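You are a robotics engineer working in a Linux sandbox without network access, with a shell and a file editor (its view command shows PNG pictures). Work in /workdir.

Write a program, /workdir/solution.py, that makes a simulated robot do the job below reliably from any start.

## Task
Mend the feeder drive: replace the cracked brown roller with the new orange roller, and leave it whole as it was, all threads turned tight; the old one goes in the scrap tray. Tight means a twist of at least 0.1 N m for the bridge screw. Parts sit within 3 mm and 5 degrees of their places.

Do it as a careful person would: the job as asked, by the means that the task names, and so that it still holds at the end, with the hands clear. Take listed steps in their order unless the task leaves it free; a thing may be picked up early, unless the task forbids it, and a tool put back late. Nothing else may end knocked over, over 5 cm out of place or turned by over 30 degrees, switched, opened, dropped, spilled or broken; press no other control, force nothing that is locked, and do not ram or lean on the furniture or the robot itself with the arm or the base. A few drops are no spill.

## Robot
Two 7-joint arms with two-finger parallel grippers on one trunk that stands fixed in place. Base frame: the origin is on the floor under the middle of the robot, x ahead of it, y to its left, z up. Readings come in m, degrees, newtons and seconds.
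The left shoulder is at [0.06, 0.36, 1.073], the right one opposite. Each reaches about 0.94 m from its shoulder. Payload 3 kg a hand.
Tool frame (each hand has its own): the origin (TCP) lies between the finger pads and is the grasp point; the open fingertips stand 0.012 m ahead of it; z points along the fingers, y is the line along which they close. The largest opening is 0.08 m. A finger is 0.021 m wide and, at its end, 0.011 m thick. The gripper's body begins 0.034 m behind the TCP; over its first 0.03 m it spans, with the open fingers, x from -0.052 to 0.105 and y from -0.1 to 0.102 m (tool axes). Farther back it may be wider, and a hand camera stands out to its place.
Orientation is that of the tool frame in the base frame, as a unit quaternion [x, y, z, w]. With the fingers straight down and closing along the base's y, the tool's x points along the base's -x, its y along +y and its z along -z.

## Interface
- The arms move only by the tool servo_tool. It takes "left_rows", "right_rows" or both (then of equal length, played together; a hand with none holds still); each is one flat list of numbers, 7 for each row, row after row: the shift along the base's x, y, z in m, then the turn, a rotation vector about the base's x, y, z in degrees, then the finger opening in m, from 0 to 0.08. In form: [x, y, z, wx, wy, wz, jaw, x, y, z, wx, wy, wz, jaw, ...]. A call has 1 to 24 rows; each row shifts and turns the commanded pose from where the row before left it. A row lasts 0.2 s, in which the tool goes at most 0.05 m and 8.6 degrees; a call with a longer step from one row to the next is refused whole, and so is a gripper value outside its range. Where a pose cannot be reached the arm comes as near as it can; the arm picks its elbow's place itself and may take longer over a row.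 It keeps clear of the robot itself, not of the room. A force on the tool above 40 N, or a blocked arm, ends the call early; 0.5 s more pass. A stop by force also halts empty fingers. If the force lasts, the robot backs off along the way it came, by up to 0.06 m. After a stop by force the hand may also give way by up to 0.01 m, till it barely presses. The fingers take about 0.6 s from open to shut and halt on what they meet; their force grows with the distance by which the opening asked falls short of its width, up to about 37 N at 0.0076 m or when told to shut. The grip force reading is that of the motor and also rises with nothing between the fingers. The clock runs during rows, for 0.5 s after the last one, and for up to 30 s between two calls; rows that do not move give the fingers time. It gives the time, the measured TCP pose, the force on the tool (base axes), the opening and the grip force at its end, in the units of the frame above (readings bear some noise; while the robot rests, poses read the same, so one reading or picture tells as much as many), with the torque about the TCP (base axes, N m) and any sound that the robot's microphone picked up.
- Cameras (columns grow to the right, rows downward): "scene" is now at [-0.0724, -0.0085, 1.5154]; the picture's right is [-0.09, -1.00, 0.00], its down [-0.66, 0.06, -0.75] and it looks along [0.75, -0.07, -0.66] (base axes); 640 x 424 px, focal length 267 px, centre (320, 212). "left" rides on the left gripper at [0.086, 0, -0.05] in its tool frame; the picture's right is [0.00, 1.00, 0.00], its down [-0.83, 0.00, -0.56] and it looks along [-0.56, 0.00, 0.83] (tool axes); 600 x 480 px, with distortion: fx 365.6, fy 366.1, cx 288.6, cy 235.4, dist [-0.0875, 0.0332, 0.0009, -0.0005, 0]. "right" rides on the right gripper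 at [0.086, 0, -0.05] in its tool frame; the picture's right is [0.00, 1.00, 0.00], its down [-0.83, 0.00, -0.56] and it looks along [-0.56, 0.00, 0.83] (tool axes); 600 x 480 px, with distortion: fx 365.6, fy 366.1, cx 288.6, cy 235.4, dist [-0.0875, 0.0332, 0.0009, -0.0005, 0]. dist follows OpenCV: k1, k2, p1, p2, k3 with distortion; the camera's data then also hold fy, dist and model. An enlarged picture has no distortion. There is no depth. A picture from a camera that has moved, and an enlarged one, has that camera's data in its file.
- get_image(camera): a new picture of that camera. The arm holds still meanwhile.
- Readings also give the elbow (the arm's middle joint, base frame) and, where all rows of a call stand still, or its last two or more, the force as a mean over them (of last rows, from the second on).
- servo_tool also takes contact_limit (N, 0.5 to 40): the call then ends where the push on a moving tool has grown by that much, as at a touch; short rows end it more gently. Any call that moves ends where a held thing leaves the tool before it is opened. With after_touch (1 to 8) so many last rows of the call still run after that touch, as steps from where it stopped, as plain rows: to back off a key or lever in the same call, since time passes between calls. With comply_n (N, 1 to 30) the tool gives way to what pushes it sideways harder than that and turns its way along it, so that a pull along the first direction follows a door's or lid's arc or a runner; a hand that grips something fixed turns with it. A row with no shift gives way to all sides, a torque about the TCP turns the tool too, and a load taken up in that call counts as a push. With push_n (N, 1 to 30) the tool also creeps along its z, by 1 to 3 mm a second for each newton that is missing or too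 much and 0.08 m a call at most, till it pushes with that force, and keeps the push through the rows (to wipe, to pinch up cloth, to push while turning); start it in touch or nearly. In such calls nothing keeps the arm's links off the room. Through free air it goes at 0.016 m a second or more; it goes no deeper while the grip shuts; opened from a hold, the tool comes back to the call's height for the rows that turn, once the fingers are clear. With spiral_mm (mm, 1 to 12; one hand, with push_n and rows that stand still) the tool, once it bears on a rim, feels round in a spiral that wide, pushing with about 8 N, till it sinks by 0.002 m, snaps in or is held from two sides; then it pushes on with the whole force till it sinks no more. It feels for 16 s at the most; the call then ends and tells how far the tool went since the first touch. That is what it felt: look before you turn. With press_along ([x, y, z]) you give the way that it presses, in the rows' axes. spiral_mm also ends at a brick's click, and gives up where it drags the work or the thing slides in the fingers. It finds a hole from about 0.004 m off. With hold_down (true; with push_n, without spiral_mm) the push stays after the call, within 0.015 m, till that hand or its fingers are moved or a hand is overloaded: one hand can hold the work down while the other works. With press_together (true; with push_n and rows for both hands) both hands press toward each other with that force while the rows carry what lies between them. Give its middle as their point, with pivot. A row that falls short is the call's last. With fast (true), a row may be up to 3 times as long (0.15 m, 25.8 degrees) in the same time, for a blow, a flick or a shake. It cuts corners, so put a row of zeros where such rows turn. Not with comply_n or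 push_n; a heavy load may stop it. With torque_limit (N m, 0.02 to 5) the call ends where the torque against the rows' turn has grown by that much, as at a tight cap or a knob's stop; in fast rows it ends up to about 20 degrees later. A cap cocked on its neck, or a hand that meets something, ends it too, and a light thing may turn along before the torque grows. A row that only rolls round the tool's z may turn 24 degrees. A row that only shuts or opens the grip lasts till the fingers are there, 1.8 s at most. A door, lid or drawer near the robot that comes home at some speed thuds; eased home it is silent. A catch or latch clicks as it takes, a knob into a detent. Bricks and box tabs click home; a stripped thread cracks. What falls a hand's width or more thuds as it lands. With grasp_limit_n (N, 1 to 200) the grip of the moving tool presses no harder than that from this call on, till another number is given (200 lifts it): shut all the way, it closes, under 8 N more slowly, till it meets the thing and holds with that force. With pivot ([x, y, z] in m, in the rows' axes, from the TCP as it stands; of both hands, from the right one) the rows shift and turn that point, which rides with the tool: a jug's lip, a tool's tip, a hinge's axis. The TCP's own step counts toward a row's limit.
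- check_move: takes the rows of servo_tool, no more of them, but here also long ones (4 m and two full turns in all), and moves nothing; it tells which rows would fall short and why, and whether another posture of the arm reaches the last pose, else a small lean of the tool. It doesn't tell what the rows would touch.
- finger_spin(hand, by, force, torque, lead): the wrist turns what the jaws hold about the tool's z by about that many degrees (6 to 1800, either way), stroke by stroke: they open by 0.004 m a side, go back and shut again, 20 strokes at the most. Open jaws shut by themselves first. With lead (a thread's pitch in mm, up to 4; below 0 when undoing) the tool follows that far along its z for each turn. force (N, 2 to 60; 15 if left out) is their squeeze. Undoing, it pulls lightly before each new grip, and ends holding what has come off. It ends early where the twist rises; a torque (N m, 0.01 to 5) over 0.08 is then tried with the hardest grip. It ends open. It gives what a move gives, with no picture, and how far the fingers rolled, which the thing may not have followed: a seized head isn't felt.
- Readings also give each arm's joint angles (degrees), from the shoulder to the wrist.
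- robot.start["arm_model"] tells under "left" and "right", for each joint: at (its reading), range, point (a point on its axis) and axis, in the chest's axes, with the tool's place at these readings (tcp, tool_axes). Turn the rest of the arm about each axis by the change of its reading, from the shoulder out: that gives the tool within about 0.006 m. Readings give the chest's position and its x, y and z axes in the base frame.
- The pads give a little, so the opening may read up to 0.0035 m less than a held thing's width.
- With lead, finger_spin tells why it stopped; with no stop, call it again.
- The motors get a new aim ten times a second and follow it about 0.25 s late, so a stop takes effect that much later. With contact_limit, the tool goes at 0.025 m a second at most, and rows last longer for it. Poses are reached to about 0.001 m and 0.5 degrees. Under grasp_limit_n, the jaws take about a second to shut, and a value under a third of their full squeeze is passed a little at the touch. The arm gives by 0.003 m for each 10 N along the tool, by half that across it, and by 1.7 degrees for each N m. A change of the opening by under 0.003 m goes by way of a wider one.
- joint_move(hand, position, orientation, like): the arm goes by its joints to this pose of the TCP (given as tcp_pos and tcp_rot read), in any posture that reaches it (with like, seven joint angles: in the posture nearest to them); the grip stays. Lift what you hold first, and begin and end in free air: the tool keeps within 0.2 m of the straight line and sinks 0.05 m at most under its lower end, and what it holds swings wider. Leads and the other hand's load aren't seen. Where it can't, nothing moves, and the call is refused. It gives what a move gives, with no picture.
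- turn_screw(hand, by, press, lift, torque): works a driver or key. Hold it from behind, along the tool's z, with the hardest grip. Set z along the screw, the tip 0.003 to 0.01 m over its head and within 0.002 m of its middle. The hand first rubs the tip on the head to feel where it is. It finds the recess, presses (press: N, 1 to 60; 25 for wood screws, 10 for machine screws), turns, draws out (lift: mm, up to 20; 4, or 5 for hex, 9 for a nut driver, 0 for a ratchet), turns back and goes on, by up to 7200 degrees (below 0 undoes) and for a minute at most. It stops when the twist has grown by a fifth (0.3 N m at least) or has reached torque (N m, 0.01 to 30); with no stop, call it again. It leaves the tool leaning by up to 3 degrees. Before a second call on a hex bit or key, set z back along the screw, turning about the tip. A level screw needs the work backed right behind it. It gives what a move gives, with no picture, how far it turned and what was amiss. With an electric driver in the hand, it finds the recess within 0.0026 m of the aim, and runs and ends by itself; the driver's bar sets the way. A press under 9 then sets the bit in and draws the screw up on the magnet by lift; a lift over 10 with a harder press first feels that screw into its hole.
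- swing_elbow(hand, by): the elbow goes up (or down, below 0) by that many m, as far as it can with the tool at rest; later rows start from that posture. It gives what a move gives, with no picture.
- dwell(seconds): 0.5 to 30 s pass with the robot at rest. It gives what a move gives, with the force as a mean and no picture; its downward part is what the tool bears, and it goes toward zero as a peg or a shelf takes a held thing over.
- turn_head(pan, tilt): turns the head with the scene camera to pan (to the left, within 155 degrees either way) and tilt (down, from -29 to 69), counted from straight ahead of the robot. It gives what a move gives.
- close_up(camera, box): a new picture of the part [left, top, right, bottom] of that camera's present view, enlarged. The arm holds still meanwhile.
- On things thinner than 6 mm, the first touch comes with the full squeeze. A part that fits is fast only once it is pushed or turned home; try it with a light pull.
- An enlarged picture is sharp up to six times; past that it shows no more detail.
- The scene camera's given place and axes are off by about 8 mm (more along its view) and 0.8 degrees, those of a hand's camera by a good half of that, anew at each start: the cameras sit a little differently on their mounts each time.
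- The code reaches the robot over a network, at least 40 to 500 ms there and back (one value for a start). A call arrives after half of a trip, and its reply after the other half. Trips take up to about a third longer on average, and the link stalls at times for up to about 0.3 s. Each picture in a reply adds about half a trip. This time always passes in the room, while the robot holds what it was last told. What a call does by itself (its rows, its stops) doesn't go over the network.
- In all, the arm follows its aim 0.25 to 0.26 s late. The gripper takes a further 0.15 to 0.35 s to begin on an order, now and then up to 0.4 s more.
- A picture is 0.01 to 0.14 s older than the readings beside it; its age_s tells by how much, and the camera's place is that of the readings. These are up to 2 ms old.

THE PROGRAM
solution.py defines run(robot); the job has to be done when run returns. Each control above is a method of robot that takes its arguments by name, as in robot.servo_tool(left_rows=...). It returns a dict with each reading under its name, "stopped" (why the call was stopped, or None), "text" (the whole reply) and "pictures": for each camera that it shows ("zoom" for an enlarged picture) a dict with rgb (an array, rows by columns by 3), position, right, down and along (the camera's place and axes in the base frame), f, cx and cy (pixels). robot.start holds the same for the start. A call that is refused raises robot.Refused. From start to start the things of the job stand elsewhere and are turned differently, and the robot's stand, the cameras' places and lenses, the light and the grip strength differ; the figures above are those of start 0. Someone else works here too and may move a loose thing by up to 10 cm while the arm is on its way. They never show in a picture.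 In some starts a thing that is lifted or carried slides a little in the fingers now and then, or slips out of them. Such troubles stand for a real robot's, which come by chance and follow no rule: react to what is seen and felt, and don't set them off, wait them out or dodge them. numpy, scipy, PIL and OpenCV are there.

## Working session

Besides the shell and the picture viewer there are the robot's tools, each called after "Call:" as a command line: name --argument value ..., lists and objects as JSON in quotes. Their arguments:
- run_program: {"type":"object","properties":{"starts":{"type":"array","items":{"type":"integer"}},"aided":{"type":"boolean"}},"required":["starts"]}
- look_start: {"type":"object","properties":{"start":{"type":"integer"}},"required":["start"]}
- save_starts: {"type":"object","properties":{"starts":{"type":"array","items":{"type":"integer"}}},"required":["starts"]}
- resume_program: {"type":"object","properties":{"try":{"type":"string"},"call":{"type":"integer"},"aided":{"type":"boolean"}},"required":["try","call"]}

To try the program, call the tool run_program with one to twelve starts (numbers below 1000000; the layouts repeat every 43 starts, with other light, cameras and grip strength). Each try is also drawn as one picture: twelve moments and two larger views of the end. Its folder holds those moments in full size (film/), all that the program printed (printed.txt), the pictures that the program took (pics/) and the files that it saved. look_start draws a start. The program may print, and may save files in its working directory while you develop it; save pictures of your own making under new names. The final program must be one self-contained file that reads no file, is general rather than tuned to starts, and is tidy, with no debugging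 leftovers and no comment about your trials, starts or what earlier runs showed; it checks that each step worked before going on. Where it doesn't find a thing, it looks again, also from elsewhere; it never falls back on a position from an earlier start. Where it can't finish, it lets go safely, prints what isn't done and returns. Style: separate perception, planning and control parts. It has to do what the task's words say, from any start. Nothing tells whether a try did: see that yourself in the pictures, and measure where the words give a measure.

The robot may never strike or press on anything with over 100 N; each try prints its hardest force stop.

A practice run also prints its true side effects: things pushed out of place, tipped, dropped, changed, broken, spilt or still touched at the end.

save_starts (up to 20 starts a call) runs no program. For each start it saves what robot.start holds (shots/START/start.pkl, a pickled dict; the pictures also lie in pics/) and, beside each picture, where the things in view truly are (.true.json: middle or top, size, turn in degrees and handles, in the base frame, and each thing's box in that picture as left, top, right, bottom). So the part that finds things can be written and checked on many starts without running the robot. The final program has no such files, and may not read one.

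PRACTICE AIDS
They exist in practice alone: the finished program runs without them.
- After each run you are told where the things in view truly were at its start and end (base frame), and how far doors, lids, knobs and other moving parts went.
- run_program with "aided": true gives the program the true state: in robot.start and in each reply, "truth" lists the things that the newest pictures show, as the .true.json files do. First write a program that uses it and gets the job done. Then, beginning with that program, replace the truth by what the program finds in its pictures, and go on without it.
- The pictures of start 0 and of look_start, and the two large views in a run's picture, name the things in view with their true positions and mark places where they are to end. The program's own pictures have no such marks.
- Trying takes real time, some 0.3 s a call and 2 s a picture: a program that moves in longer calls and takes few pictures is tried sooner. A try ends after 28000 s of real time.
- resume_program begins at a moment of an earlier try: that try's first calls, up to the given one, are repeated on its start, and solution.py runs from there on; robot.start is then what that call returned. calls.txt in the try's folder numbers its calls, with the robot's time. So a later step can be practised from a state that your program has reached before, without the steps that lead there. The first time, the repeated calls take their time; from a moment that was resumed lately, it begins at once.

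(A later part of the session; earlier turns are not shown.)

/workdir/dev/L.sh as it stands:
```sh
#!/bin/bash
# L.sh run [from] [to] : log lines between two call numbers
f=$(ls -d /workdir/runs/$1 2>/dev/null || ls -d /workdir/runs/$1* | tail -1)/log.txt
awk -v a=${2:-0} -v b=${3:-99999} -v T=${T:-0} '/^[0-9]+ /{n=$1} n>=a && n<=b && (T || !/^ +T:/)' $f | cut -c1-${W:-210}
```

View /workdir/runs/077_start69/film.png

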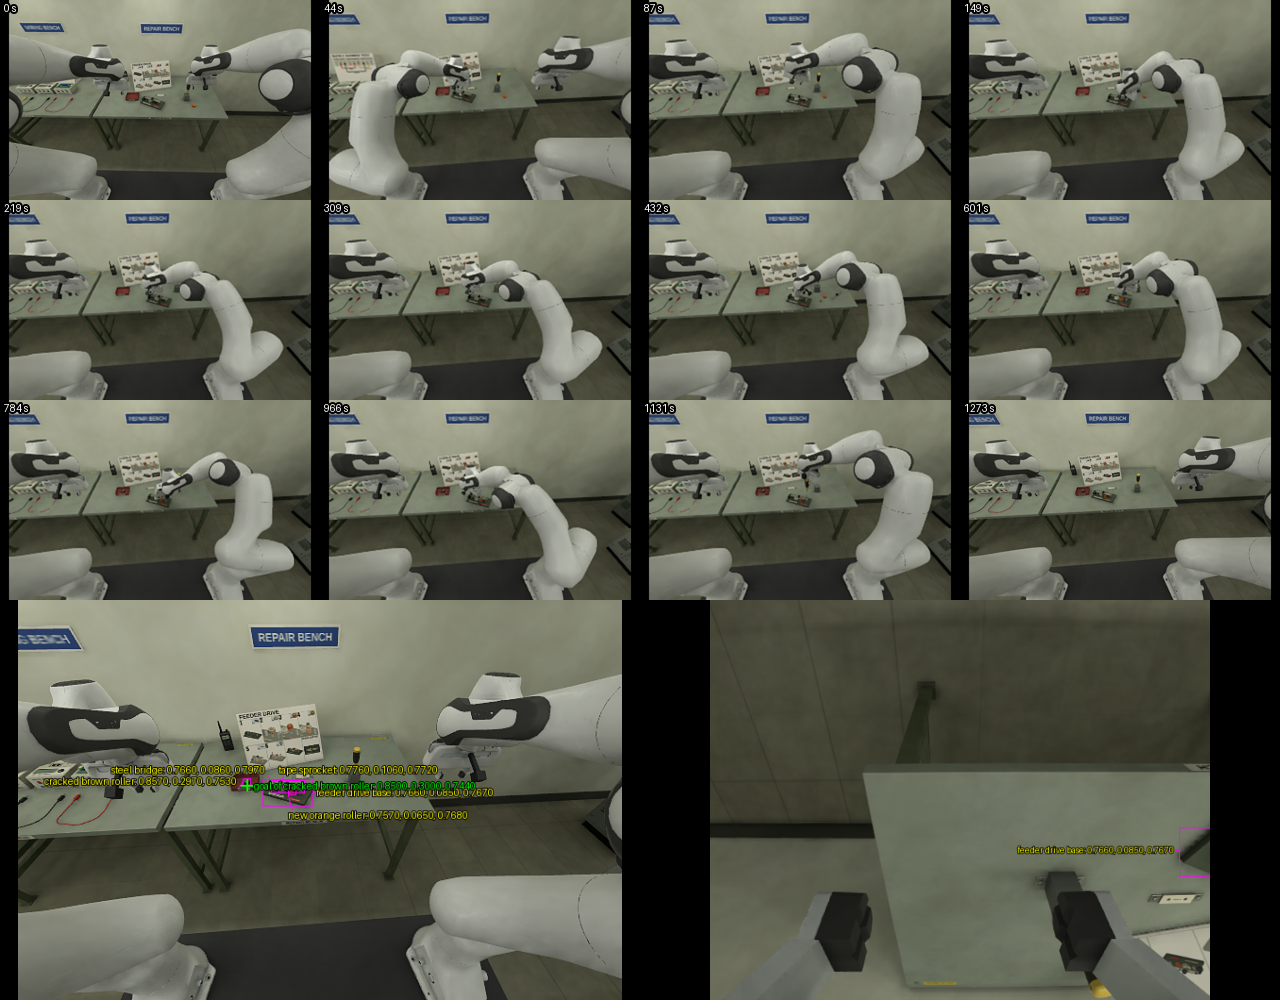

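```bash
cd /workdir; f(){ echo "== $1"; W=200 dev/L.sh 077_start$1 $2 $3 | grep -v '^      \(search\)'; }; f 69 78 85; f 69 143 158; f 69 440 452; f 84 208 215; f 93 56 62; f 99 338 350
```

```text
== 69
78 r take_off.sight_drive.travel t190 [ 667.9 -125.2  856.8] y-24/0.5 F [0.6, -0.2, 0.2] Mz 0.02 g 0.0189 j10,34,12 
79 get_image right take_off.sight_drive
      fit fit_part [ 720.5 -290.8  749.9] y3.1/0.0 q0.15 d [-1.5  5.2 -0.6]
      fit fit_part [ 717.8 -291.9  750.2] y3.1/0.0 q0.10 d [-2.8 -1.   0.3]
      fit fit_drive [697.9 -60.7 740.2] y-114.4/0.2 q0.91 d [ 1.  -0.1 -0.4]
80 r take_off.move t192 [ 668.5 -124.9  835.6] y-24/0.3 F [-0.1, -0.7, 1.6] Mz -0.02 g 0.0189 j11,37,11 
81 r take_off.feel t195 [ 668.7 -124.2  804.2] y-24/0.3 F [1.1, -0.3, 1.7] Mz 0.02 g 0.019 j12,40,10 
82 r take_off.grip t197 [ 669.1 -122.8  803.4] y-24/0.1 F [-0.3, 0.3, 0.6] Mz 0.06 g 0.0093 j12,40,10 stopped in row 1 (right hand): the force on the tool passed its limit at 40 N (the readings are fr
83 r take_off.unseat.feel t198 [ 668.8 -123.3  807. ] y-24/0.1 F [0.9, 0.2, 0.0] Mz -0.01 g 0.0093 j11,40,10 
84 r take_off.unseat.feel t200 [ 670.  -124.6  817. ] y-24/0.1 F [-1.0, 0.1, -0.8] Mz -0.02 g 0.0093 j11,39,11 
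85 r take_off.lay_down.travel t206 [ 763.4 -367.7  782.8] y35/0.2 F [-0.1, -0.4, 0.8] Mz 0.0 g 0.0093 j-15,51,17 
== 69
143 get_image right take_off.sight_drive
      fit fit_part [ 724.3 -292.4  749.7] y-5.7/0.0 q0.15 d [-3.7 -2.4 -0.8]
      fit fit_part [ 724.5 -292.8  750. ] y1.7/0.0 q0.17 d [ 0.3 -0.4  0.3]
      fit fit_drive [699.1 -59.4 741.4] y-114.5/0.2 q0.84 d [-0.2  1.9  0.3]
144 r take_off.move t342 [699.5 -59.6 841.2] y-25/0.2 F [0.9, 0.1, 0.3] Mz 0.0 g 0.0296 j19,44,8 
145 r take_off.feel t345 [698.5 -58.1 810.2] y-25/0.3 F [-0.3, 0.1, -0.5] Mz 0.0 g 0.0296 j19,47,8 
146 r take_off.grip t347 [698.6 -58.2 810.3] y-25/0.3 F [0.7, 0.0, 0.3] Mz -0.02 g 0.0154 j19,47,8 
147 r take_off.unseat.feel t348 [699.2 -59.5 813. ] y-25/0.3 F [-0.2, -0.8, -1.5] Mz -0.03 g 0.0154 j19,47,8 
148 r take_off.unseat.feel t350 [698.1 -57.8 827.3] y-25/0.3 F [0.0, -0.4, -1.9] Mz -0.02 g 0.0154 j19,46,8 
149 r take_off.lay_down.travel t357 [ 778.1 -300.3  993.1] y-46/0.7 F [0.2, 0.0, -1.0] Mz -0.02 g 0.0154 j3,35,2 
150 r take_off.lay_down.travel t362 [ 809.8 -392.4  786. ] y-54/0.5 F [-0.6, -0.3, -1.3] Mz -0.01 g 0.0154 j-2,58,-1 
151 r take_off.lay_down.feel t364 [ 809.3 -392.9  769.3] y-55/0.6 F [-1.4, 0.1, 1.1] Mz -0.06 g 0.0154 j-2,60,-1 stopped in row 6 (right hand): touch
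!!! Trying to take off the bridge: something is in the way of the bridge
152 l recover.withdraw.grip t366 [ 450.6  447.3 1079.6] y-0/0.4 F [0.8, -0.2, -0.5] Mz 0.02 g 0.0302 j-1,-27,-11 
153 r recover.withdraw t368 [ 809.6 -394.   820.4] y-54/0.7 F [0.4, 0.5, -1.4] Mz -0.03 g 0.0154 j-2,54,-1 
154 r withdraw.lay_down.travel t373 [ 749.4 -441.2  810.7] y36/0.3 F [0.1, 0.0, -1.6] Mz 0.0 g 0.0154 j-18,46,14 
155 r withdraw.lay_down.feel t377 [ 748.8 -440.   768.9] y36/0.3 F [-0.7, 0.2, 2.5] Mz 0.03 g 0.0154 j-18,51,13 stopped in row 13 (right hand): touch
156 r withdraw.lay_down.grip t379 [ 748.8 -440.   768.9] y36/0.3 F [0.6, -0.3, -0.2] Mz -0.03 g 0.0304 j-18,51,13 
157 r withdraw.lay_down.move t380 [ 749.6 -441.5  810. ] y36/0.3 F [0.1, -0.5, -0.4] Mz -0.01 g 0.0304 j-18,46,14 
158 r find.close_in.travel t383 [ 750.7 -442.5  814.6] y35/0.3 F [-1.4, -0.2, -0.5] Mz -0.01 g 0.0405 j-18,46,14 
== 69
440 r put_in.run_in t1003 [725.7   4.  805.7] y-50/0.5 F [0.4, -0.4, 0.5] Mz 0.0 g 0.0091 j34,59,-9 stopped in row 11 (right hand): the torque grew by the amount asked; the commanded pose is now the m
441 r run_in.swing_back.grip t1005 [725.7   4.  805.7] y-50/0.4 F [-0.4, 0.2, 0.8] Mz -0.01 g 0.0193 j34,59,-9 
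442 r put_in.run_in.swing_back t1009 [726.9   6.  806.2] y194/0.1 F [-0.3, -0.4, -0.6] Mz -0.01 g 0.0193 j9,63,31 
443 r run_in.swing_back.move t1010 [727.5   4.5 808. ] y194/0.6 F [0.5, 0.6, -0.1] Mz 0.0 g 0.0193 j9,63,31 
444 r put_in.run_in.grip t1012 [727.3   4.4 807.6] y194/0.6 F [0.1, 0.2, -0.2] Mz 0.0 g 0.0088 j9,63,31 
445 r put_in.run_in t1015 [727.    4.7 807.6] y13/0.6 F [-0.1, 0.5, -0.1] Mz 0.03 g 0.0 j28,58,2 stopped in row 10 (right hand): the force on the tool passed its limit at 40 N (the readings are from a
446 r run_in.swing_back.grip t1018 [726.9   4.7 807.6] y13/0.5 F [-0.9, -0.9, -0.1] Mz 0.0 g 0.019 j28,58,2 
447 r put_in.run_in.swing_back t1021 [726.8   3.5 806.2] y193/0.6 F [-0.5, 0.1, 1.5] Mz 0.02 g 0.019 j9,62,30 
448 r run_in.swing_back.move t1022 [726.1   5.5 807.9] y194/0.2 F [0.0, -1.0, -0.6] Mz 0.0 g 0.019 j10,63,30 
449 r put_in.run_in.grip t1024 [726.2   5.5 808.1] y194/0.1 F [0.5, 0.1, 0.3] Mz 0.01 g 0.0 j10,63,30 
!!! Trying to put in the second screw: the fingers missed the screw
450 l recover.withdraw.grip t1025 [ 449.6  448.2 1078.9] y-0/0.5 F [-0.4, -0.4, -0.3] Mz 0.0 g 0.0453 j-9,-26,-3 
451 r recover.withdraw.grip t1027 [726.1   5.5 808. ] y194/0.1 F [0.3, 1.0, -0.1] Mz 0.01 g 0.0191 j10,63,30 
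452 r recover.withdraw t1030 [727.9   6.4 856.1] y194/0.2 F [0.3, -0.6, -0.4] Mz -0.02 g 0.0191 j9,58,32 
== 84
208 r put_on.feel t403 [ 723.4 -121.5  811.3] y14/0.4 F [-0.1, -0.7, -0.4] Mz -0.04 g 0.0177 j5,48,17 
209 r put_on.move t404 [ 718.8 -122.1  811.3] y14/0.4 F [0.3, -0.1, -0.3] Mz -0.02 g 0.0177 j5,47,18 
210 r put_on.move t405 [ 717.8 -123.8  813.2] y15/0.5 F [0.2, 1.1, -0.9] Mz 0.0 g 0.0177 j5,47,18 
211 r put_on.feel t407 [ 718.2 -122.2  790.1] y15/0.4 F [0.2, 1.0, 2.1] Mz 0.03 g 0.0177 j6,50,17 
212 r put_on.grip t408 [ 718.8 -124.6  787.8] y15/0.2 F [-0.1, -0.2, 1.7] Mz 0.01 g 0.0279 j6,50,17 stopped in row 1 (right hand): the force on the tool passed its limit at 40 N (the readings are from
213 r put_on.move t410 [ 719.8 -124.4  828.5] y15/0.2 F [0.7, 0.0, -0.4] Mz 0.0 g 0.0316 j5,46,18 
===== 213 put on the bridge
214 r find.close_in.travel t415 [ 705.1 -438.6  815.1] y75/0.1 F [0.8, 0.5, 1.1] Mz 0.02 g 0.04 j-28,41,22 
215 r find.close_in.travel t416 [ 704.8 -438.5  814.6] y75/0.1 F [-0.8, -0.9, -0.2] Mz 0.0 g 0.04 j-28,41,22 
== 93
56 r undo.leave_screw.roll t108 [702.  -90.2 838.9] y22/0.5 F [-0.3, 0.5, -0.8] Mz -0.02 g 0.0187 j13,43,11 
57 r take_off.sight_drive.travel t110 [700.8 -91.9 858.8] y22/0.4 F [-0.1, 0.3, 0.5] Mz -0.04 g 0.0187 j13,41,12 
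58 get_image right take_off.sight_drive
      fit fit_drive [674.6 -26.2 740.4] y-68.8/0.1 q0.92 d [-0.1 -0.9 -0.6]
59 r take_off.move t112 [700.8 -90.1 834.7] y21/0.4 F [0.0, 0.2, 0.2] Mz 0.02 g 0.0187 j13,43,11 
60 r take_off.feel t114 [699.5 -91.4 803.5] y21/0.4 F [1.0, 0.0, -0.4] Mz 0.01 g 0.0187 j14,46,11 stopped in row 8 (right hand): the force on the tool passed its limit at 40 N (the readings are from a
61 r take_off.grip t115 [699.5 -91.4 803.5] y21/0.4 F [-0.4, 0.0, 0.5] Mz -0.03 g 0.0096 j14,46,11 
62 r take_off.unseat.feel t116 [700.1 -87.7 807.2] y21/0.4 F [0.3, 0.0, 0.4] Mz 0.01 g 0.0096 j14,46,11 
== 99
338 r put_in.run_in t766 [681.   48.7 803.7] y-41/0.2 F [3.2, 1.3, 1.6] Mz 0.04 g 0.0097 j39,55,-8 
339 r run_in.swing_back.grip t768 [680.4  46.8 804.5] y-40/0.2 F [1.1, 0.0, 2.0] Mz 0.04 g 0.0185 j39,55,-7 
340 r put_in.run_in.swing_back t771 [680.5  47.2 804.5] y204/0.0 F [0.1, -1.8, 2.6] Mz 0.03 g 0.019 j10,61,34 
341 r run_in.swing_back.move t772 [680.1  48.8 803.9] y203/0.5 F [0.6, -0.2, 1.3] Mz 0.02 g 0.0188 j10,61,34 
342 r put_in.run_in.grip t774 [681.6  49.4 804.6] y203/0.4 F [1.0, -2.7, 1.8] Mz 0.02 g 0.0098 j10,61,34 
343 r put_in.run_in t779 [681.3  49.7 804.5] y-41/0.1 F [0.3, -1.3, 3.0] Mz -0.01 g 0.0097 j39,55,-8 
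344 r run_in.swing_back.grip t780 [681.2  49.9 804.5] y-41/0.1 F [-0.5, -0.3, 2.3] Mz 0.02 g 0.019 j39,55,-8 
345 r put_in.run_in.swing_back t784 [681.5  49.8 804.8] y203/0.3 F [1.3, 0.2, -0.3] Mz -0.05 g 0.0189 j10,61,34 stopped in row 14 (right hand): the force on the tool passed its limit at 40 N (the read
!!! Trying to put in the second screw: the right hand was stopped on its way
346 l recover.withdraw.grip t786 [ 448.9  450.2 1079.6] y-0/0.2 F [-0.4, -0.2, -0.2] Mz -0.02 g 0.0461 j-18,-26,5 
347 r recover.withdraw.grip t787 [681.6  49.9 805. ] y203/0.3 F [-0.2, 0.0, 0.2] Mz 0.0 g 0.0189 j10,61,34 
348 r recover.withdraw t789 [681.9  49.9 854.1] y203/0.3 F [-0.7, 0.0, 0.2] Mz 0.01 g 0.0189 j9,56,36 
349 r put_on.feel_for.travel t795 [681.4  50.  854.3] y16/0.4 F [0.4, -0.5, 0.6] Mz 0.02 g 0.0319 j31,50,4 
350 r put_on.feel_for.travel t796 [681.6  49.5 852.2] y17/0.4 F [0.1, -0.1, 0.1] Mz -0.02 g 0.0319 j31,50,4 
```

```bash
cd /workdir; f(){ echo "== $1"; W=200 dev/L.sh 077_start$1 $2 $3 | grep -v '^      \(search\)'; }; f 99 388 450; f 69 296 360
```

```text
== 99
388 get_image right ready_driver.take_driver.sight_driver
389 r ready_driver.take_driver.move t875 [ 783.9 -300.9  968. ] y14/0.2 F [0.3, -0.3, 1.6] Mz -0.01 g 0.0596 j6,37,-2 
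390 r ready_driver.take_driver.feel t878 [ 782.9 -300.5  923.2] y15/0.1 F [-0.3, 0.0, 0.4] Mz -0.02 g 0.0596 j6,40,-2 
391 r ready_driver.take_driver.grip t880 [ 782.9 -300.4  923.4] y15/0.2 F [-1.0, -0.3, 0.0] Mz -0.01 g 0.0287 j6,40,-2 
392 r ready_driver.take_driver.feel t886 [ 783.  -301.7 1033.9] y15/0.2 F [-0.3, -0.4, -0.8] Mz 0.01 g 0.0287 j6,34,-2 
393 r ready_driver.measure_tip.travel t890 [ 780.3 -214.3  950.2] y15/0.4 F [0.9, -0.3, -0.5] Mz -0.02 g 0.0287 j11,41,0 
394 r ready_driver.measure_tip.feel t894 [ 780.7 -215.3  919.7] y15/0.5 F [-0.2, -0.4, -0.9] Mz 0.0 g 0.0287 j11,43,0 stopped in row 17 (right hand): touch
395 r ready_driver.measure_tip.move t896 [ 781.6 -213.6  933.6] y15/0.4 F [0.1, -0.2, -1.7] Mz 0.0 g 0.0287 j11,42,0 
396 close_up right tighten.ready_driver.measure_tip
397 r ready_driver.measure_tip.move t898 [ 783.8 -213.9  948. ] y15/0.4 F [0.1, 0.6, -2.3] Mz 0.0 g 0.0287 j11,41,0 
398 r tighten.sight_drive.travel t902 [720.2 -85.8 996.2] y36/1.6 F [0.1, -0.3, -0.7] Mz -0.01 g 0.0287 j18,33,6 
399 get_image right tighten_screws.tighten.sight_drive
      fit fit_drive [699.6 -19.  740.9] y-73.4/0.1 q0.87 d [ 1.1 -2.1  1.1]
400 r tighten_screws.tighten.move t907 [719.4 -85.1 983.9] y130/2.1 F [-0.5, 0.8, -1.1] Mz 0.03 g 0.0288 j6,37,22 
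401 r tighten_screws.tighten.move t908 [720.3 -84.7 978.4] y130/2.0 F [0.8, -0.3, -1.1] Mz -0.03 g 0.0288 j6,37,22 
402 r tighten_screws.tighten.move t909 [719.4 -86.8 980.4] y130/1.7 F [0.8, -0.8, -0.9] Mz 0.02 g 0.0288 j6,36,22 
403 r tighten_screws.tighten t912 [720.4 -85.6 974.4] y131/1.4 F [-1.6, -0.4, 9.2] Mz 0.03 g 0.0288 j6,37,22 
404 r tighten_screws.tighten t913 [720.1 -86.2 973.3] y114/2.0 F [-0.3, 0.2, 0.4] Mz -0.04 g 0.0288 j7,36,19 stopped in row 4 (right hand): the force on the tool passed its limit at 40 N (the readings
405 r tighten_screws.tighten t915 [721.4 -86.8 972.7] y108/2.0 F [-1.7, -0.4, 9.4] Mz 0.01 g 0.0288 j8,36,18 
406 r tighten_screws.tighten t917 [720.9 -86.7 972.7] y102/2.0 F [-0.5, -0.3, 7.5] Mz -0.02 g 0.0288 j9,36,17 
407 r tighten_screws.tighten t918 [721.3 -86.5 972.6] y97/1.9 F [-0.5, -1.0, 9.8] Mz 0.02 g 0.0288 j10,36,16 
408 r tighten_screws.tighten t920 [721.2 -86.5 972.6] y90/2.1 F [-0.4, 0.1, 9.2] Mz 0.04 g 0.0288 j10,35,15 
409 r tighten_screws.tighten t922 [720.1 -86.  973.3] y84/1.9 F [-0.8, -0.6, 9.8] Mz -0.01 g 0.0288 j11,35,14 
410 r tighten_screws.tighten t924 [720.1 -86.2 973.3] y79/1.9 F [-0.6, -0.2, 9.4] Mz -0.01 g 0.0288 j12,35,13 
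411 r tighten_screws.tighten t925 [720.4 -85.7 973.3] y72/1.8 F [-0.7, 0.5, 9.9] Mz -0.05 g 0.0288 j13,35,12 
412 r tighten_screws.tighten t927 [720.2 -86.4 973.2] y66/2.2 F [-2.0, -0.1, 9.4] Mz -0.02 g 0.0288 j14,34,11 
413 r tighten_screws.tighten t929 [719.9 -85.9 973.2] y60/2.1 F [-0.6, -0.3, 8.6] Mz 0.02 g 0.0288 j15,34,10 
414 r tighten_screws.tighten t931 [720.8 -84.4 972.7] y55/2.0 F [-0.4, 0.5, 9.1] Mz 0.0 g 0.0288 j16,34,9 
415 r tighten_screws.tighten t932 [720.7 -84.5 972.8] y57/2.1 F [-0.8, 0.6, 10.1] Mz -0.01 g 0.0288 j15,34,10 
416 r tighten_screws.tighten.feel t934 [720.5 -85.6 981.9] y57/2.1 F [0.4, -0.1, 0.0] Mz -0.02 g 0.0288 j15,34,10 
417 r ready_driver.measure_tip.travel t939 [ 765.  -170.6  944.1] y28/0.3 F [0.3, 0.4, -0.3] Mz 0.01 g 0.0288 j13,40,3 
418 r ready_driver.measure_tip.feel t943 [ 765.6 -170.4  918.9] y28/0.3 F [0.7, 0.2, 0.4] Mz -0.01 g 0.0288 j13,42,3 stopped in row 15 (right hand): touch
419 r ready_driver.measure_tip.move t945 [ 764.  -171.9  934.4] y28/0.3 F [0.3, -0.4, -0.4] Mz -0.01 g 0.0288 j13,40,3 
420 close_up right tighten.ready_driver.measure_tip
421 r ready_driver.measure_tip.move t947 [ 765.3 -171.7  949.2] y28/0.3 F [0.2, 0.2, -0.8] Mz 0.0 g 0.0288 j13,40,3 
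422 r tighten.sight_drive.travel t951 [718.6 -85.5 993.5] y36/2.4 F [1.0, 0.0, -0.8] Mz 0.03 g 0.0288 j17,32,7 
423 get_image right tighten_screws.tighten.sight_drive
      fit fit_drive [699.9 -18.1 740.2] y-73.5/0.1 q0.84 d [-0.8  0.5 -0.7]
424 r tighten_screws.tighten.move t956 [720.6 -85.2 984.9] y130/2.1 F [-0.8, 0.2, -0.9] Mz 0.01 g 0.0288 j5,36,22 
425 r tighten_screws.tighten.move t957 [719.3 -84.1 979.1] y130/2.0 F [-0.1, 0.1, -1.1] Mz 0.0 g 0.0288 j5,36,22 
426 r tighten_screws.tighten.move t958 [721.5 -87.5 979.3] y130/2.3 F [0.0, 0.5, 0.3] Mz 0.03 g 0.0288 j5,37,22 
427 r tighten_screws.tighten.move t959 [718.9 -85.3 976.3] y130/2.4 F [-0.3, 0.3, -0.9] Mz -0.03 g 0.0288 j5,37,22 
428 r tighten_screws.tighten.move t960 [721.1 -85.5 979.5] y130/2.4 F [0.5, 1.4, -0.6] Mz -0.01 g 0.0288 j5,37,22 
429 r tighten_screws.tighten t962 [719.8 -85.7 974.8] y130/1.9 F [0.4, 0.5, 9.4] Mz -0.01 g 0.0288 j5,37,22 
430 r tighten_screws.tighten t966 [720.5 -84.7 971.7] y20/2.6 F [0.5, -0.4, 7.3] Mz 0.01 g 0.0288 j20,34,3 
431 r tighten_screws.tighten t968 [721.5 -84.7 973.8] y14/2.5 F [-0.7, -0.8, 10.2] Mz 0.02 g 0.0288 j21,34,2 
432 r tighten_screws.tighten t970 [721.5 -84.7 973.7] y8/2.5 F [-1.2, 0.3, 10.1] Mz 0.0 g 0.0288 j22,34,1 
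433 r tighten_screws.tighten t972 [721.3 -84.5 973.7] y2/2.7 F [0.7, -1.3, 9.4] Mz -0.02 g 0.0288 j23,34,-0 
434 r tighten_screws.tighten t973 [721.  -85.  973.7] y-4/2.7 F [0.4, 0.3, 7.5] Mz -0.02 g 0.0288 j24,34,-1 
435 r tighten_screws.tighten t975 [721.2 -84.5 973.7] y-10/2.8 F [0.9, -1.2, 10.1] Mz 0.0 g 0.0288 j25,34,-2 
436 r tighten_screws.tighten t977 [721.4 -86.6 972.3] y-16/2.6 F [-0.2, 0.5, 8.7] Mz 0.01 g 0.0288 j26,34,-3 
437 r tighten_screws.tighten t979 [721.4 -86.4 972.2] y-22/2.8 F [0.0, 0.0, 8.7] Mz 0.02 g 0.0288 j26,34,-4 
438 r tighten_screws.tighten t980 [720.9 -83.  971.4] y-28/2.9 F [-0.6, -1.3, 8.2] Mz -0.03 g 0.0288 j28,34,-5 
439 r tighten_screws.tighten t982 [721.8 -85.2 972.3] y-34/2.4 F [0.5, -0.8, 7.5] Mz 0.0 g 0.0288 j28,35,-6 
440 r tighten_screws.tighten t984 [721.3 -85.  972.3] y-40/2.7 F [0.4, -0.9, 9.4] Mz -0.01 g 0.0288 j29,35,-7 
441 r tighten_screws.tighten t986 [721.6 -85.3 972.3] y-37/2.5 F [0.5, -1.2, 8.9] Mz 0.0 g 0.0288 j28,35,-7 
442 r tighten_screws.tighten.feel t987 [718.7 -85.9 981.8] y-37/2.5 F [-0.5, -0.2, -0.5] Mz -0.02 g 0.0288 j28,34,-7 
443 r ready_driver.measure_tip.travel t992 [ 733.3 -170.4  944.2] y-37/0.4 F [-0.7, 0.1, -1.4] Mz 0.02 g 0.0288 j22,34,-7 
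444 r ready_driver.measure_tip.feel t996 [ 733.3 -169.3  921.9] y-37/0.1 F [0.2, -0.6, 0.9] Mz 0.01 g 0.0288 j21,36,-7 stopped in row 13 (right hand): touch
445 r ready_driver.measure_tip.move t997 [ 733.8 -169.2  937.8] y-37/0.1 F [-0.4, -0.4, -0.9] Mz 0.0 g 0.0288 j21,35,-7 
446 close_up right tighten.ready_driver.measure_tip
447 r ready_driver.measure_tip.move t999 [ 733.7 -168.6  952.4] y-37/0.1 F [-0.6, 0.2, -0.3] Mz -0.03 g 0.0288 j21,33,-7 
448 r tighten.sight_drive.travel t1004 [719.5 -86.3 998.2] y36/2.6 F [-0.2, 0.5, -0.9] Mz 0.0 g 0.0288 j18,32,6 
449 get_image right tighten_screws.tighten.sight_drive
      fit fit_drive [699.6 -18.3 739.9] y-73.5/0.0 q0.85 d [ 0.1 -0.3 -0.3]
450 r tighten_screws.tighten.move t1008 [720.1 -84.9 985.3] y130/2.8 F [-0.5, 0.0, -2.2] Mz 0.03 g 0.0288 j6,37,22 
== 69
296 r put_in.put_on.move t692 [ 669.7 -123.9  811.2] y-24/0.2 F [0.2, 0.0, 1.1] Mz 0.01 g 0.0097 j28,39,-8 
297 r put_in.put_on.move t694 [ 669.7 -123.2  810.9] y-25/0.3 F [-0.4, -0.1, 0.4] Mz -0.01 g 0.0097 j28,39,-8 
298 r put_in.put_on.feel t696 [ 670.3 -122.5  804.7] y-25/0.2 F [-0.7, -0.3, 1.6] Mz -0.02 g 0.0097 j28,40,-7 stopped in row 4 (right hand): touch
299 r put_in.put_on.grip t698 [ 670.3 -122.5  804.8] y-25/0.2 F [0.1, 0.6, 0.5] Mz 0.0 g 0.0183 j28,40,-7 
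300 r put_in.put_on.move t700 [ 669.4 -123.2  844.3] y-25/0.2 F [0.5, 1.0, -0.6] Mz 0.0 g 0.0184 j28,35,-8 
301 r straddle.sight_drive.travel t702 [695.3 -57.4 854.2] y-24/0.1 F [-0.1, 0.0, -0.9] Mz -0.03 g 0.0184 j31,42,-7 
302 get_image right run_in.straddle.sight_drive
      fit fit_drive [698.4 -58.3 739.9] y-114.4/0.1 q0.87 d [-0.4  0.  -0.3]
303 r run_in.straddle.move t705 [ 671.8 -122.6  825.7] y-24/0.2 F [0.0, -0.1, 0.2] Mz -0.03 g 0.0184 j28,38,-7 
304 r run_in.straddle.roll t708 [ 670.9 -123.5  825.4] y184/0.2 F [-0.5, 0.3, -0.1] Mz -0.03 g 0.0184 j-8,43,32 
305 r run_in.straddle.move t710 [ 670.9 -125.1  816. ] y184/0.1 F [-0.4, 0.2, 0.0] Mz -0.02 g 0.0184 j-7,44,31 
306 r run_in.straddle.move t711 [ 670.1 -121.7  814.1] y184/0.0 F [0.0, 0.9, 0.1] Mz -0.01 g 0.0184 j-7,44,31 
307 r run_in.straddle.feel t714 [ 669.3 -121.5  805.5] y184/0.0 F [-0.4, 0.1, 0.3] Mz -0.01 g 0.0184 j-6,46,31 stopped in row 10 (right hand): touch
308 r run_in.straddle.move t715 [ 669.4 -121.6  805.4] y184/0.0 F [-0.7, 0.6, -0.7] Mz -0.02 g 0.0184 j-6,46,31 
309 r run_in.swing_back.grip t717 [ 669.4 -121.6  805.4] y184/0.0 F [0.6, -0.5, 0.5] Mz -0.02 g 0.0184 j-6,46,31 
310 r put_in.run_in.swing_back t719 [ 670.7 -121.9  806.3] y184/0.0 F [-0.7, -0.3, 0.6] Mz -0.01 g 0.0184 j-7,45,31 
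311 r run_in.swing_back.move t720 [ 669.7 -120.5  808.2] y184/0.0 F [-0.3, -0.2, 0.4] Mz 0.0 g 0.0184 j-7,45,31 
312 r put_in.run_in.grip t722 [ 669.7 -120.5  808.1] y184/0.0 F [1.2, 0.1, 0.5] Mz -0.01 g 0.0098 j-7,45,31 
313 r put_in.run_in t725 [ 668.9 -122.4  805.9] y-60/0.3 F [0.3, 0.7, 0.2] Mz 0.0 g 0.0102 j35,40,-14 
314 r run_in.swing_back.grip t727 [ 667.8 -120.2  807.5] y-60/0.2 F [0.0, 0.4, 0.2] Mz 0.0 g 0.0187 j34,40,-14 
315 r put_in.run_in.swing_back t731 [ 670.1 -119.8  806.2] y184/0.3 F [-0.3, 0.5, -1.0] Mz 0.02 g 0.0187 j-6,45,31 
316 r run_in.swing_back.move t732 [ 668.9 -121.1  810.1] y183/0.4 F [0.0, -0.1, -0.1] Mz 0.02 g 0.0187 j-7,45,31 
317 r run_in.swing_back.move t733 [ 669.2 -122.6  808.7] y184/0.3 F [0.0, 0.4, 0.1] Mz -0.01 g 0.0187 j-7,45,31 
318 r put_in.run_in.grip t735 [ 669.3 -120.5  807.4] y184/0.1 F [0.5, 2.6, -0.3] Mz 0.02 g 0.0097 j-7,45,31 
319 r put_in.run_in t738 [ 668.9 -120.5  806.3] y-61/0.5 F [-1.8, 3.5, -0.6] Mz 0.01 g 0.0097 j34,40,-14 
320 r run_in.swing_back.grip t740 [ 669.  -120.5  806.4] y-61/0.5 F [-0.1, -0.7, 0.4] Mz 0.03 g 0.0187 j34,40,-14 
321 r put_in.run_in.swing_back t744 [ 669.3 -123.5  807. ] y184/0.3 F [0.1, -0.1, -0.3] Mz -0.02 g 0.0187 j-8,45,32 
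322 r run_in.swing_back.move t746 [ 669.8 -120.6  807.8] y184/0.4 F [-0.1, 0.4, -0.2] Mz -0.02 g 0.0187 j-8,45,32 
323 r put_in.run_in.grip t747 [ 669.7 -121.9  806.2] y184/0.4 F [-0.5, -2.9, 1.0] Mz 0.0 g 0.0098 j-8,45,32 
324 r put_in.run_in t751 [ 668.6 -121.6  806. ] y-60/0.5 F [0.6, -0.3, 0.2] Mz -0.01 g 0.0097 j33,40,-12 
325 r run_in.swing_back.grip t752 [ 669.2 -121.3  807.7] y-60/0.5 F [-0.3, -0.9, 0.1] Mz -0.02 g 0.0186 j33,40,-12 
326 r put_in.run_in.swing_back t756 [ 669.7 -120.1  806.6] y184/0.5 F [-0.6, 0.5, 0.0] Mz -0.01 g 0.0186 j-7,45,32 
327 r run_in.swing_back.move t757 [ 669.3 -122.7  809.4] y184/0.0 F [-0.8, -0.7, -0.8] Mz 0.01 g 0.0186 j-8,45,32 
328 r put_in.run_in.grip t759 [ 669.6 -122.6  809.6] y184/0.5 F [0.4, 1.3, -0.1] Mz -0.02 g 0.009 j-8,45,32 
329 r put_in.run_in t762 [ 669.2 -122.5  808.9] y-60/0.2 F [-1.4, 0.8, 2.2] Mz 0.01 g 0.009 j34,40,-13 
330 r run_in.swing_back.grip t764 [ 668.6 -121.3  807.6] y-60/0.3 F [-0.2, 0.3, -0.5] Mz -0.02 g 0.019 j34,40,-13 
331 r put_in.run_in.swing_back t768 [ 667.7 -121.2  807.2] y184/0.3 F [-0.7, -0.6, 0.8] Mz 0.03 g 0.019 j-8,45,32 
332 r run_in.swing_back.move t769 [ 669.8 -123.   807.8] y183/0.3 F [-0.2, -0.2, 0.7] Mz 0.03 g 0.019 j-8,45,32 
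333 r put_in.run_in.grip t771 [ 669.7 -123.1  807.9] y183/0.2 F [0.5, 0.7, -0.3] Mz -0.01 g 0.0091 j-8,45,32 
334 r put_in.run_in t774 [ 669.  -120.6  806.1] y-61/0.3 F [-2.6, 1.9, 0.3] Mz 0.0 g 0.009 j35,41,-14 
335 r run_in.swing_back.grip t777 [ 669.  -120.6  806.1] y-61/0.3 F [0.0, -0.1, -0.4] Mz -0.02 g 0.0192 j35,41,-14 
336 r put_in.run_in.swing_back t781 [ 670.6 -122.2  806.8] y184/0.5 F [-0.6, -0.6, 0.7] Mz 0.01 g 0.0192 j-8,45,32 
337 r run_in.swing_back.move t782 [ 668.7 -122.3  806.5] y183/0.0 F [0.8, -1.1, 0.2] Mz -0.01 g 0.0192 j-7,45,32 
338 r put_in.run_in.grip t784 [ 668.5 -122.   806.5] y183/0.0 F [-0.5, -0.7, 0.2] Mz -0.03 g 0.0094 j-8,45,32 
339 r put_in.run_in t787 [ 668.9 -121.8  806.5] y-61/0.3 F [-1.7, -0.2, 2.5] Mz 0.0 g 0.0094 j35,40,-14 
340 r run_in.swing_back.grip t789 [ 668.9 -122.4  805.7] y-61/0.4 F [-0.2, 0.0, -0.2] Mz -0.01 g 0.0186 j35,41,-14 
341 r put_in.run_in.swing_back t793 [ 669.2 -121.8  806.8] y183/0.4 F [-0.4, -0.5, -0.2] Mz -0.02 g 0.0186 j-8,45,32 
342 r run_in.swing_back.move t794 [ 669.1 -121.7  806.8] y183/0.4 F [-0.5, 0.1, 0.3] Mz -0.01 g 0.0186 j-7,45,32 
343 r put_in.run_in.grip t796 [ 669.2 -122.1  807. ] y184/0.4 F [-0.5, -2.4, 0.2] Mz 0.02 g 0.0093 j-7,45,32 
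344 r put_in.run_in t799 [ 668.4 -121.6  805.7] y-61/0.4 F [-1.2, -1.2, 2.3] Mz -0.04 g 0.0093 j34,40,-14 
345 r run_in.swing_back.grip t801 [ 669.1 -122.   804.8] y-61/0.4 F [0.4, 0.0, 0.4] Mz 0.03 g 0.0191 j34,41,-14 
346 r put_in.run_in.swing_back t805 [ 668.4 -121.6  805.1] y184/0.5 F [0.4, -0.2, 0.4] Mz 0.01 g 0.0191 j-8,45,32 
347 r run_in.swing_back.move t806 [ 668.8 -121.7  805.3] y184/0.1 F [0.2, -0.4, 0.1] Mz 0.01 g 0.0191 j-8,45,32 
348 r put_in.run_in.grip t808 [ 668.6 -121.7  805. ] y184/0.1 F [-0.4, 0.3, 0.5] Mz 0.03 g 0.009 j-8,45,32 
349 r put_in.run_in t812 [ 667.6 -121.4  807. ] y-61/0.2 F [-3.9, 0.3, 0.9] Mz -0.01 g 0.0091 j35,40,-14 
350 r run_in.screw_holds.feel t814 [ 668.7 -120.7  808.6] y-61/0.3 F [-0.8, 0.6, 0.3] Mz -0.01 g 0.0 j35,40,-14 stopped in row 4 (right hand): touch
351 r run_in.screw_holds.feel t816 [ 670.9 -121.   811.3] y-61/0.2 F [0.2, 0.1, 0.6] Mz 0.02 g 0.0 j35,40,-14 
352 r run_in.screw_holds.move t818 [ 670.5 -122.4  808.4] y-61/0.3 F [-2.1, 0.7, 5.7] Mz -0.03 g 0.0 j34,41,-14 
353 r run_in.leave_screw.grip t820 [ 670.5 -122.5  808.4] y-61/0.3 F [0.1, 0.9, 0.3] Mz 0.01 g 0.019 j34,41,-14 
354 r run_in.leave_screw.move t821 [ 670.5 -122.1  834.7] y-61/0.3 F [0.6, -0.1, 0.5] Mz -0.01 g 0.019 j35,38,-15 
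355 r run_in.leave_screw.roll t823 [ 670.1 -122.1  834.5] y-24/0.3 F [-0.3, 0.2, -0.1] Mz -0.03 g 0.019 j29,37,-8 
!!! Trying to put in the first screw: it doesn't take its thread
356 l recover.withdraw.grip t824 [ 449.6  448.4 1078.9] y-0/0.5 F [-0.1, 0.1, -0.9] Mz -0.02 g 0.0453 j-9,-26,-3 
357 r recover.withdraw.grip t826 [ 670.2 -122.1  834.5] y-24/0.2 F [0.7, 0.1, 0.2] Mz 0.02 g 0.019 j29,37,-8 
358 r recover.withdraw t828 [ 669.  -122.3  883.4] y-24/0.2 F [0.2, 0.8, 0.5] Mz -0.03 g 0.019 j29,32,-9 
359 r put_on.feel_for.travel t830 [ 671.3 -120.7  855.1] y-25/0.3 F [-0.2, 0.4, 0.5] Mz 0.02 g 0.032 j29,34,-8 
360 r put_on.feel_for.feel t834 [ 669.8 -122.4  805.4] y-25/0.3 F [0.3, 1.4, -0.6] Mz 0.0 g 0.032 j28,40,-7 
```

```bash
cd /workdir; cat src/1_geometry.py src/2_things.py
```

```text
"""Mend the feeder drive: swap its cracked roller for the new one.

The fingers undo and run in the two bridge screws, and the screwdriver tightens them. What comes off the drive
waits on the bench beside it. Lengths are in metres and angles in degrees; a pose is a 4 x 4 matrix.
"""
from dataclasses import dataclass
from functools import cached_property
from itertools import combinations, product

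import cv2
import numpy as np
from numpy.linalg import inv, norm
from scipy.ndimage import distance_transform_edt, gaussian_filter1d, maximum_filter, maximum_filter1d
from scipy.spatial import ConvexHull
from scipy.spatial.distance import cdist
from scipy.spatial.transform import Rotation


# ======================================================================================================================
# Geometry
# ======================================================================================================================

def pose(position=(0, 0, 0), rotation=np.eye(3)):
    matrix = np.eye(4)
    matrix[:3, :3], matrix[:3, 3] = rotation, position
    return matrix


def turn(axis, angle):
    return Rotation.from_euler(axis, angle, degrees=True).as_matrix()


def flat(position, yaw=0):
    return pose(position, turn("z", yaw))


def twist(step):
    return pose(step[:3], Rotation.from_rotvec(step[3:], degrees=True).as_matrix())


def raised(frame, height):
    return pose((0, 0, height)) @ frame


def apply(frame, points):
    return np.asarray(points, float) @ frame[:3, :3].T + frame[:3, 3]


def heading(vector):
    return np.degrees(np.arctan2(vector[1], vector[0]))


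def yaw_of(frame):
    return heading(frame[:, 0])


def tilt_of(frame):
    return np.degrees(np.arccos(np.clip(frame[2, 2], -1, 1)))


def pitch_of(tool):
    """How far a hand is tipped about the fingers' closing line."""
    return np.degrees(np.arctan2(tool[2, 0], -tool[2, 2]))


def lean_of(tool):
    """How far a hand is from pointing straight down."""
    return 180 - tilt_of(tool)


def is_flat(frame):
    return abs(frame[2, 2]) > 0.999


def is_inverted(frame):
    return frame[2, 2] < -0.6


def levelled(frame):
    return flat(frame[:3, 3], yaw_of(frame))


def wrap(angle, middle=0, period=360):
    return (angle - middle + period / 2) % period + middle - period / 2


def align(source, target):
    """The smallest rotation that turns one direction into another."""
    return Rotation.align_vectors([target], [source])[0].as_matrix()


def grid(xs, ys, zs):
    return np.array([(x, y, z) for x in np.ravel(xs) for y in np.ravel(ys) for z in np.ravel(zs)], float)


def rectangle(xs, ys, z):
    return grid(xs, ys, z)[[0, 2, 3, 1]]


def circle(radius, centre=(0, 0, 0), count=32):
    angles = np.linspace(0, 2 * np.pi, count, endpoint=False)
    return radius * np.c_[np.cos(angles), np.sin(angles), np.zeros(count)] + centre


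def cylinder(radius, bottom, top):
    return np.vstack([circle(radius, (0, 0, bottom)), circle(radius, (0, 0, top))])


# ======================================================================================================================
# The things: a thing's frame lies in the middle of its underside
# ======================================================================================================================

BENCH = 0.74
AREA = ((0.45, 1.1), (-0.62, 0.52))
BITE = 0.0065  # from the grasp point to where the pads bear


@dataclass(eq=False)
class Thing:
    name: str
    top: np.ndarray  # points that cover it from above
    colour: str = ""


@dataclass
class Piece:
    """A convex piece of a part."""
    corners: np.ndarray
    colour: str
    marks: list = ()  # polygons that show on its top or on its underside, each with its colour


@dataclass(eq=False, kw_only=True)
class Part(Thing):
    """A thing that can be picked up from wherever it lies."""
    pieces: list  # from the bottom up
    grip: float  # height of the grasp point over its underside
    width: tuple  # the least and the most that the opening may be while it is held
    jaw: float  # the opening that fits round it on its seat
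    rests: list  # the tilts, about its y and x axes, in which it may come to rest
    steady: float  # the tilt from which it surely drops back upright
    wobble: float = 8  # how far it may be tilted from the nearest of its rests
    poise: float = 0.08  # how much it counts for a pose that it lies flat
    seat: np.ndarray = None  # its pose on the drive
    mouth: float = 0.055  # height over the bench at which it meets its pin or hole

    @property
    def height(self):
        return self.top[0, 2]

    @property
    def radius(self):
        return self.top[:, :2].max(axis=0).min()

    @property
    def oblong(self):
        return self.top[:, :2].max() > 2 * self.radius

    @cached_property
    def corners(self):
        return np.vstack([piece.corners for piece in self.pieces])

    @property
    def waist(self):
        """The point that belongs between the pads, however it lies."""
        return np.array([0, 0, self.grip - BITE])

    def lowest(self, frame):
        return apply(frame, self.corners)[:, 2].min()


def slab(length, width, height):
    return grid(np.arange(-length / 2, length / 2 + 1e-6, 0.002),
                np.arange(-width / 2, width / 2 + 1e-6, 0.002), height)


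def disc(radius, height):
    points = slab(2 * radius, 2 * radius, height)
    return points[norm(points[:, :2], axis=1) <= radius]


PLATE_TOP, GUIDE_TOP, PIN_TOP, BRIDGE_TOP, HEAD_TOP = 0.016, 0.03, 0.055, 0.051, 0.056
ROLLER_PIN, POSTS = 0.0225, (0.07, -0.07)
STROKE, LEAD = 244, 0.0007  # what the fingers turn a screw by in one grip, and how far that moves it
THREAD = 1200  # what a screw takes at the least before its head comes down on the bridge
TWIST = 0.27  # N m that a screw is tightened to
HOLDER_TOP, DRIVER_GRIP, CAP_MIDDLE, DRIVER_TOP = 0.07, 0.183, 0.196, 0.209
HANDLE_WIDTH = (0.025, 0.036)
SLIDE = 0.03  # how far the screwdriver can slide down in the fingers before it drops

BLOCK = Thing("black block", slab(0.02, 0.044, 0.038) - (0.096, 0, 0))
DRIVE = Thing("feeder drive", np.vstack([
    slab(0.22, 0.11, PLATE_TOP), BLOCK.top, slab(0.012, 0.024, GUIDE_TOP) + (0, 0.04, 0),
    disc(0.023, 0.04) - (ROLLER_PIN, 0, 0), *(disc(0.009, 0.047) + (u, 0, 0) for u in POSTS),
    *(disc(0.004, PIN_TOP) + (u, 0, 0) for u in (ROLLER_PIN, -ROLLER_PIN))]))
TRAY = Thing("scrap tray", slab(0.13, 0.1, 0.03), "red")
HOLDER = Thing("holder", disc(0.04, HOLDER_TOP))
DRIVER = Thing("screwdriver", np.vstack([HOLDER.top, disc(0.018, DRIVER_TOP)]), "yellow")


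def ring(name, colour, radius, height, core, **fields):
    marks = [(circle(core, (0, 0, z), 20), "any") for z in (0, height)]
    return Part(name, disc(radius, height), colour, rests=[(0, tilt) for tilt in (0, 20, 45, 70, 90)], steady=45,
                pieces=[Piece(cylinder(radius - 0.0002, 0.0003, height - 0.0003), colour, marks)], **fields)


BRIDGE = Part("bridge", np.vstack([slab(0.016, 0.022, 0.019), slab(0.164, 0.024, 0.004)]), "black",
              pieces=[Piece(grid((-0.082, 0.082), (-0.012, 0.012), (0, 0.004)), "any",
                            [(rectangle((-0.082, 0.082), (-0.012, 0.012), 0.004), "any")] +
                            [(circle(0.004, (x, 0, z), 20), "dark")
                             for x in (*POSTS, ROLLER_PIN, -ROLLER_PIN) for z in (0, 0.004)]),
                      Piece(grid((-0.0076, 0.0076), (-0.011, 0.011), (0.004, 0.0192)), "dark")],
              seat=flat((0, 0, 0.047)), grip=0.0228, width=(0.0123, 0.0183), jaw=0.03,
              rests=[(0, 0), (8, 0), (17, 0), (0, 25), (0, 90), (8, 90), (-8, 90), (0, 180), (11, 180)], steady=60)
SPACER = ring("spacer", "yellow", 0.01, 0.009, 0.0043, seat=flat((ROLLER_PIN, 0, 0.037)),
              grip=0.0135, width=(0.0156, 0.0216), jaw=0.032)
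OLD_ROLLER, NEW_ROLLER = (
    ring(name, colour, 0.018, 0.018, 0.009, seat=flat((ROLLER_PIN, 0, 0.019), 65),
         grip=0.017, width=(0.031, 0.039), jaw=0.046)
    for name, colour in (("cracked roller", "brown"), ("new roller", "orange")))
SCREWS = [Part("screw", disc(0.006, 0.0124),
               pieces=[Piece(np.vstack([circle(0.002), cylinder(0.00285, 0.001, 0.0084)]), "any",
                             [(circle(0.002, count=12), "any")]),
                       Piece(np.vstack([cylinder(0.00535, 0.0084, 0.0113), circle(0.0043, (0, 0, 0.0124))]), "any",
                             [(circle(0.00535, (0, 0, 0.0084)), "any"), (circle(0.0043, (0, 0, 0.0124)), "any")])],
               seat=flat((u, 0, 0.047)), grip=0.0168, width=(0.0065, 0.0135), jaw=0.019, mouth=BRIDGE_TOP,
               rests=[(0, tilt) for tilt in (0, 71, 180)], steady=8, wobble=1, poise=0) for u in POSTS]


def barrel(colour, *sections):
    """A round piece of the lying screwdriver, from pairs of a distance toward its tip and a radius."""
    return Piece(apply(DRIVER_AXIS, np.vstack([circle(radius, (0, 0, along), 16) for along, radius in sections])),
                 colour)


DRIVER_AXIS = pose((0, 0, 0.016), turn("x", -93.5))
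FALLEN_TIP = apply(DRIVER_AXIS, (0, 0, 0.164))
FALLEN = Part("fallen screwdriver",
              np.vstack([slab(0.032, 0.104, 0.032) + (0, 0.005, 0), slab(0.004, 0.108, 0.014) + (0, 0.11, 0)]),
              "black", pieces=[barrel("yellow", (-0.031, 0.016), (-0.04, 0.0135), (-0.046, 0.005)),
                               barrel("any", (0.057, 0.0027), (0.163, 0.0027)),
                               barrel("yellow", (0.033, 0.013), (0.053, 0.0135), (0.057, 0.01)),
                               barrel("dark", (0.032, 0.013), (0.012, 0.016), (-0.031, 0.016))],
              grip=0.017, width=(0.002, 0.036), jaw=0.04,
              rests=[(0, tilt) for tilt in (0, -8, -16, 10, 25)], steady=60, poise=0.2)
ON_HANDLE, ON_SHAFT = (0, 0.02, -0.02, 0.04), (0.08, 0.11, 0.135)  # where it may be gripped, along its y axis
```

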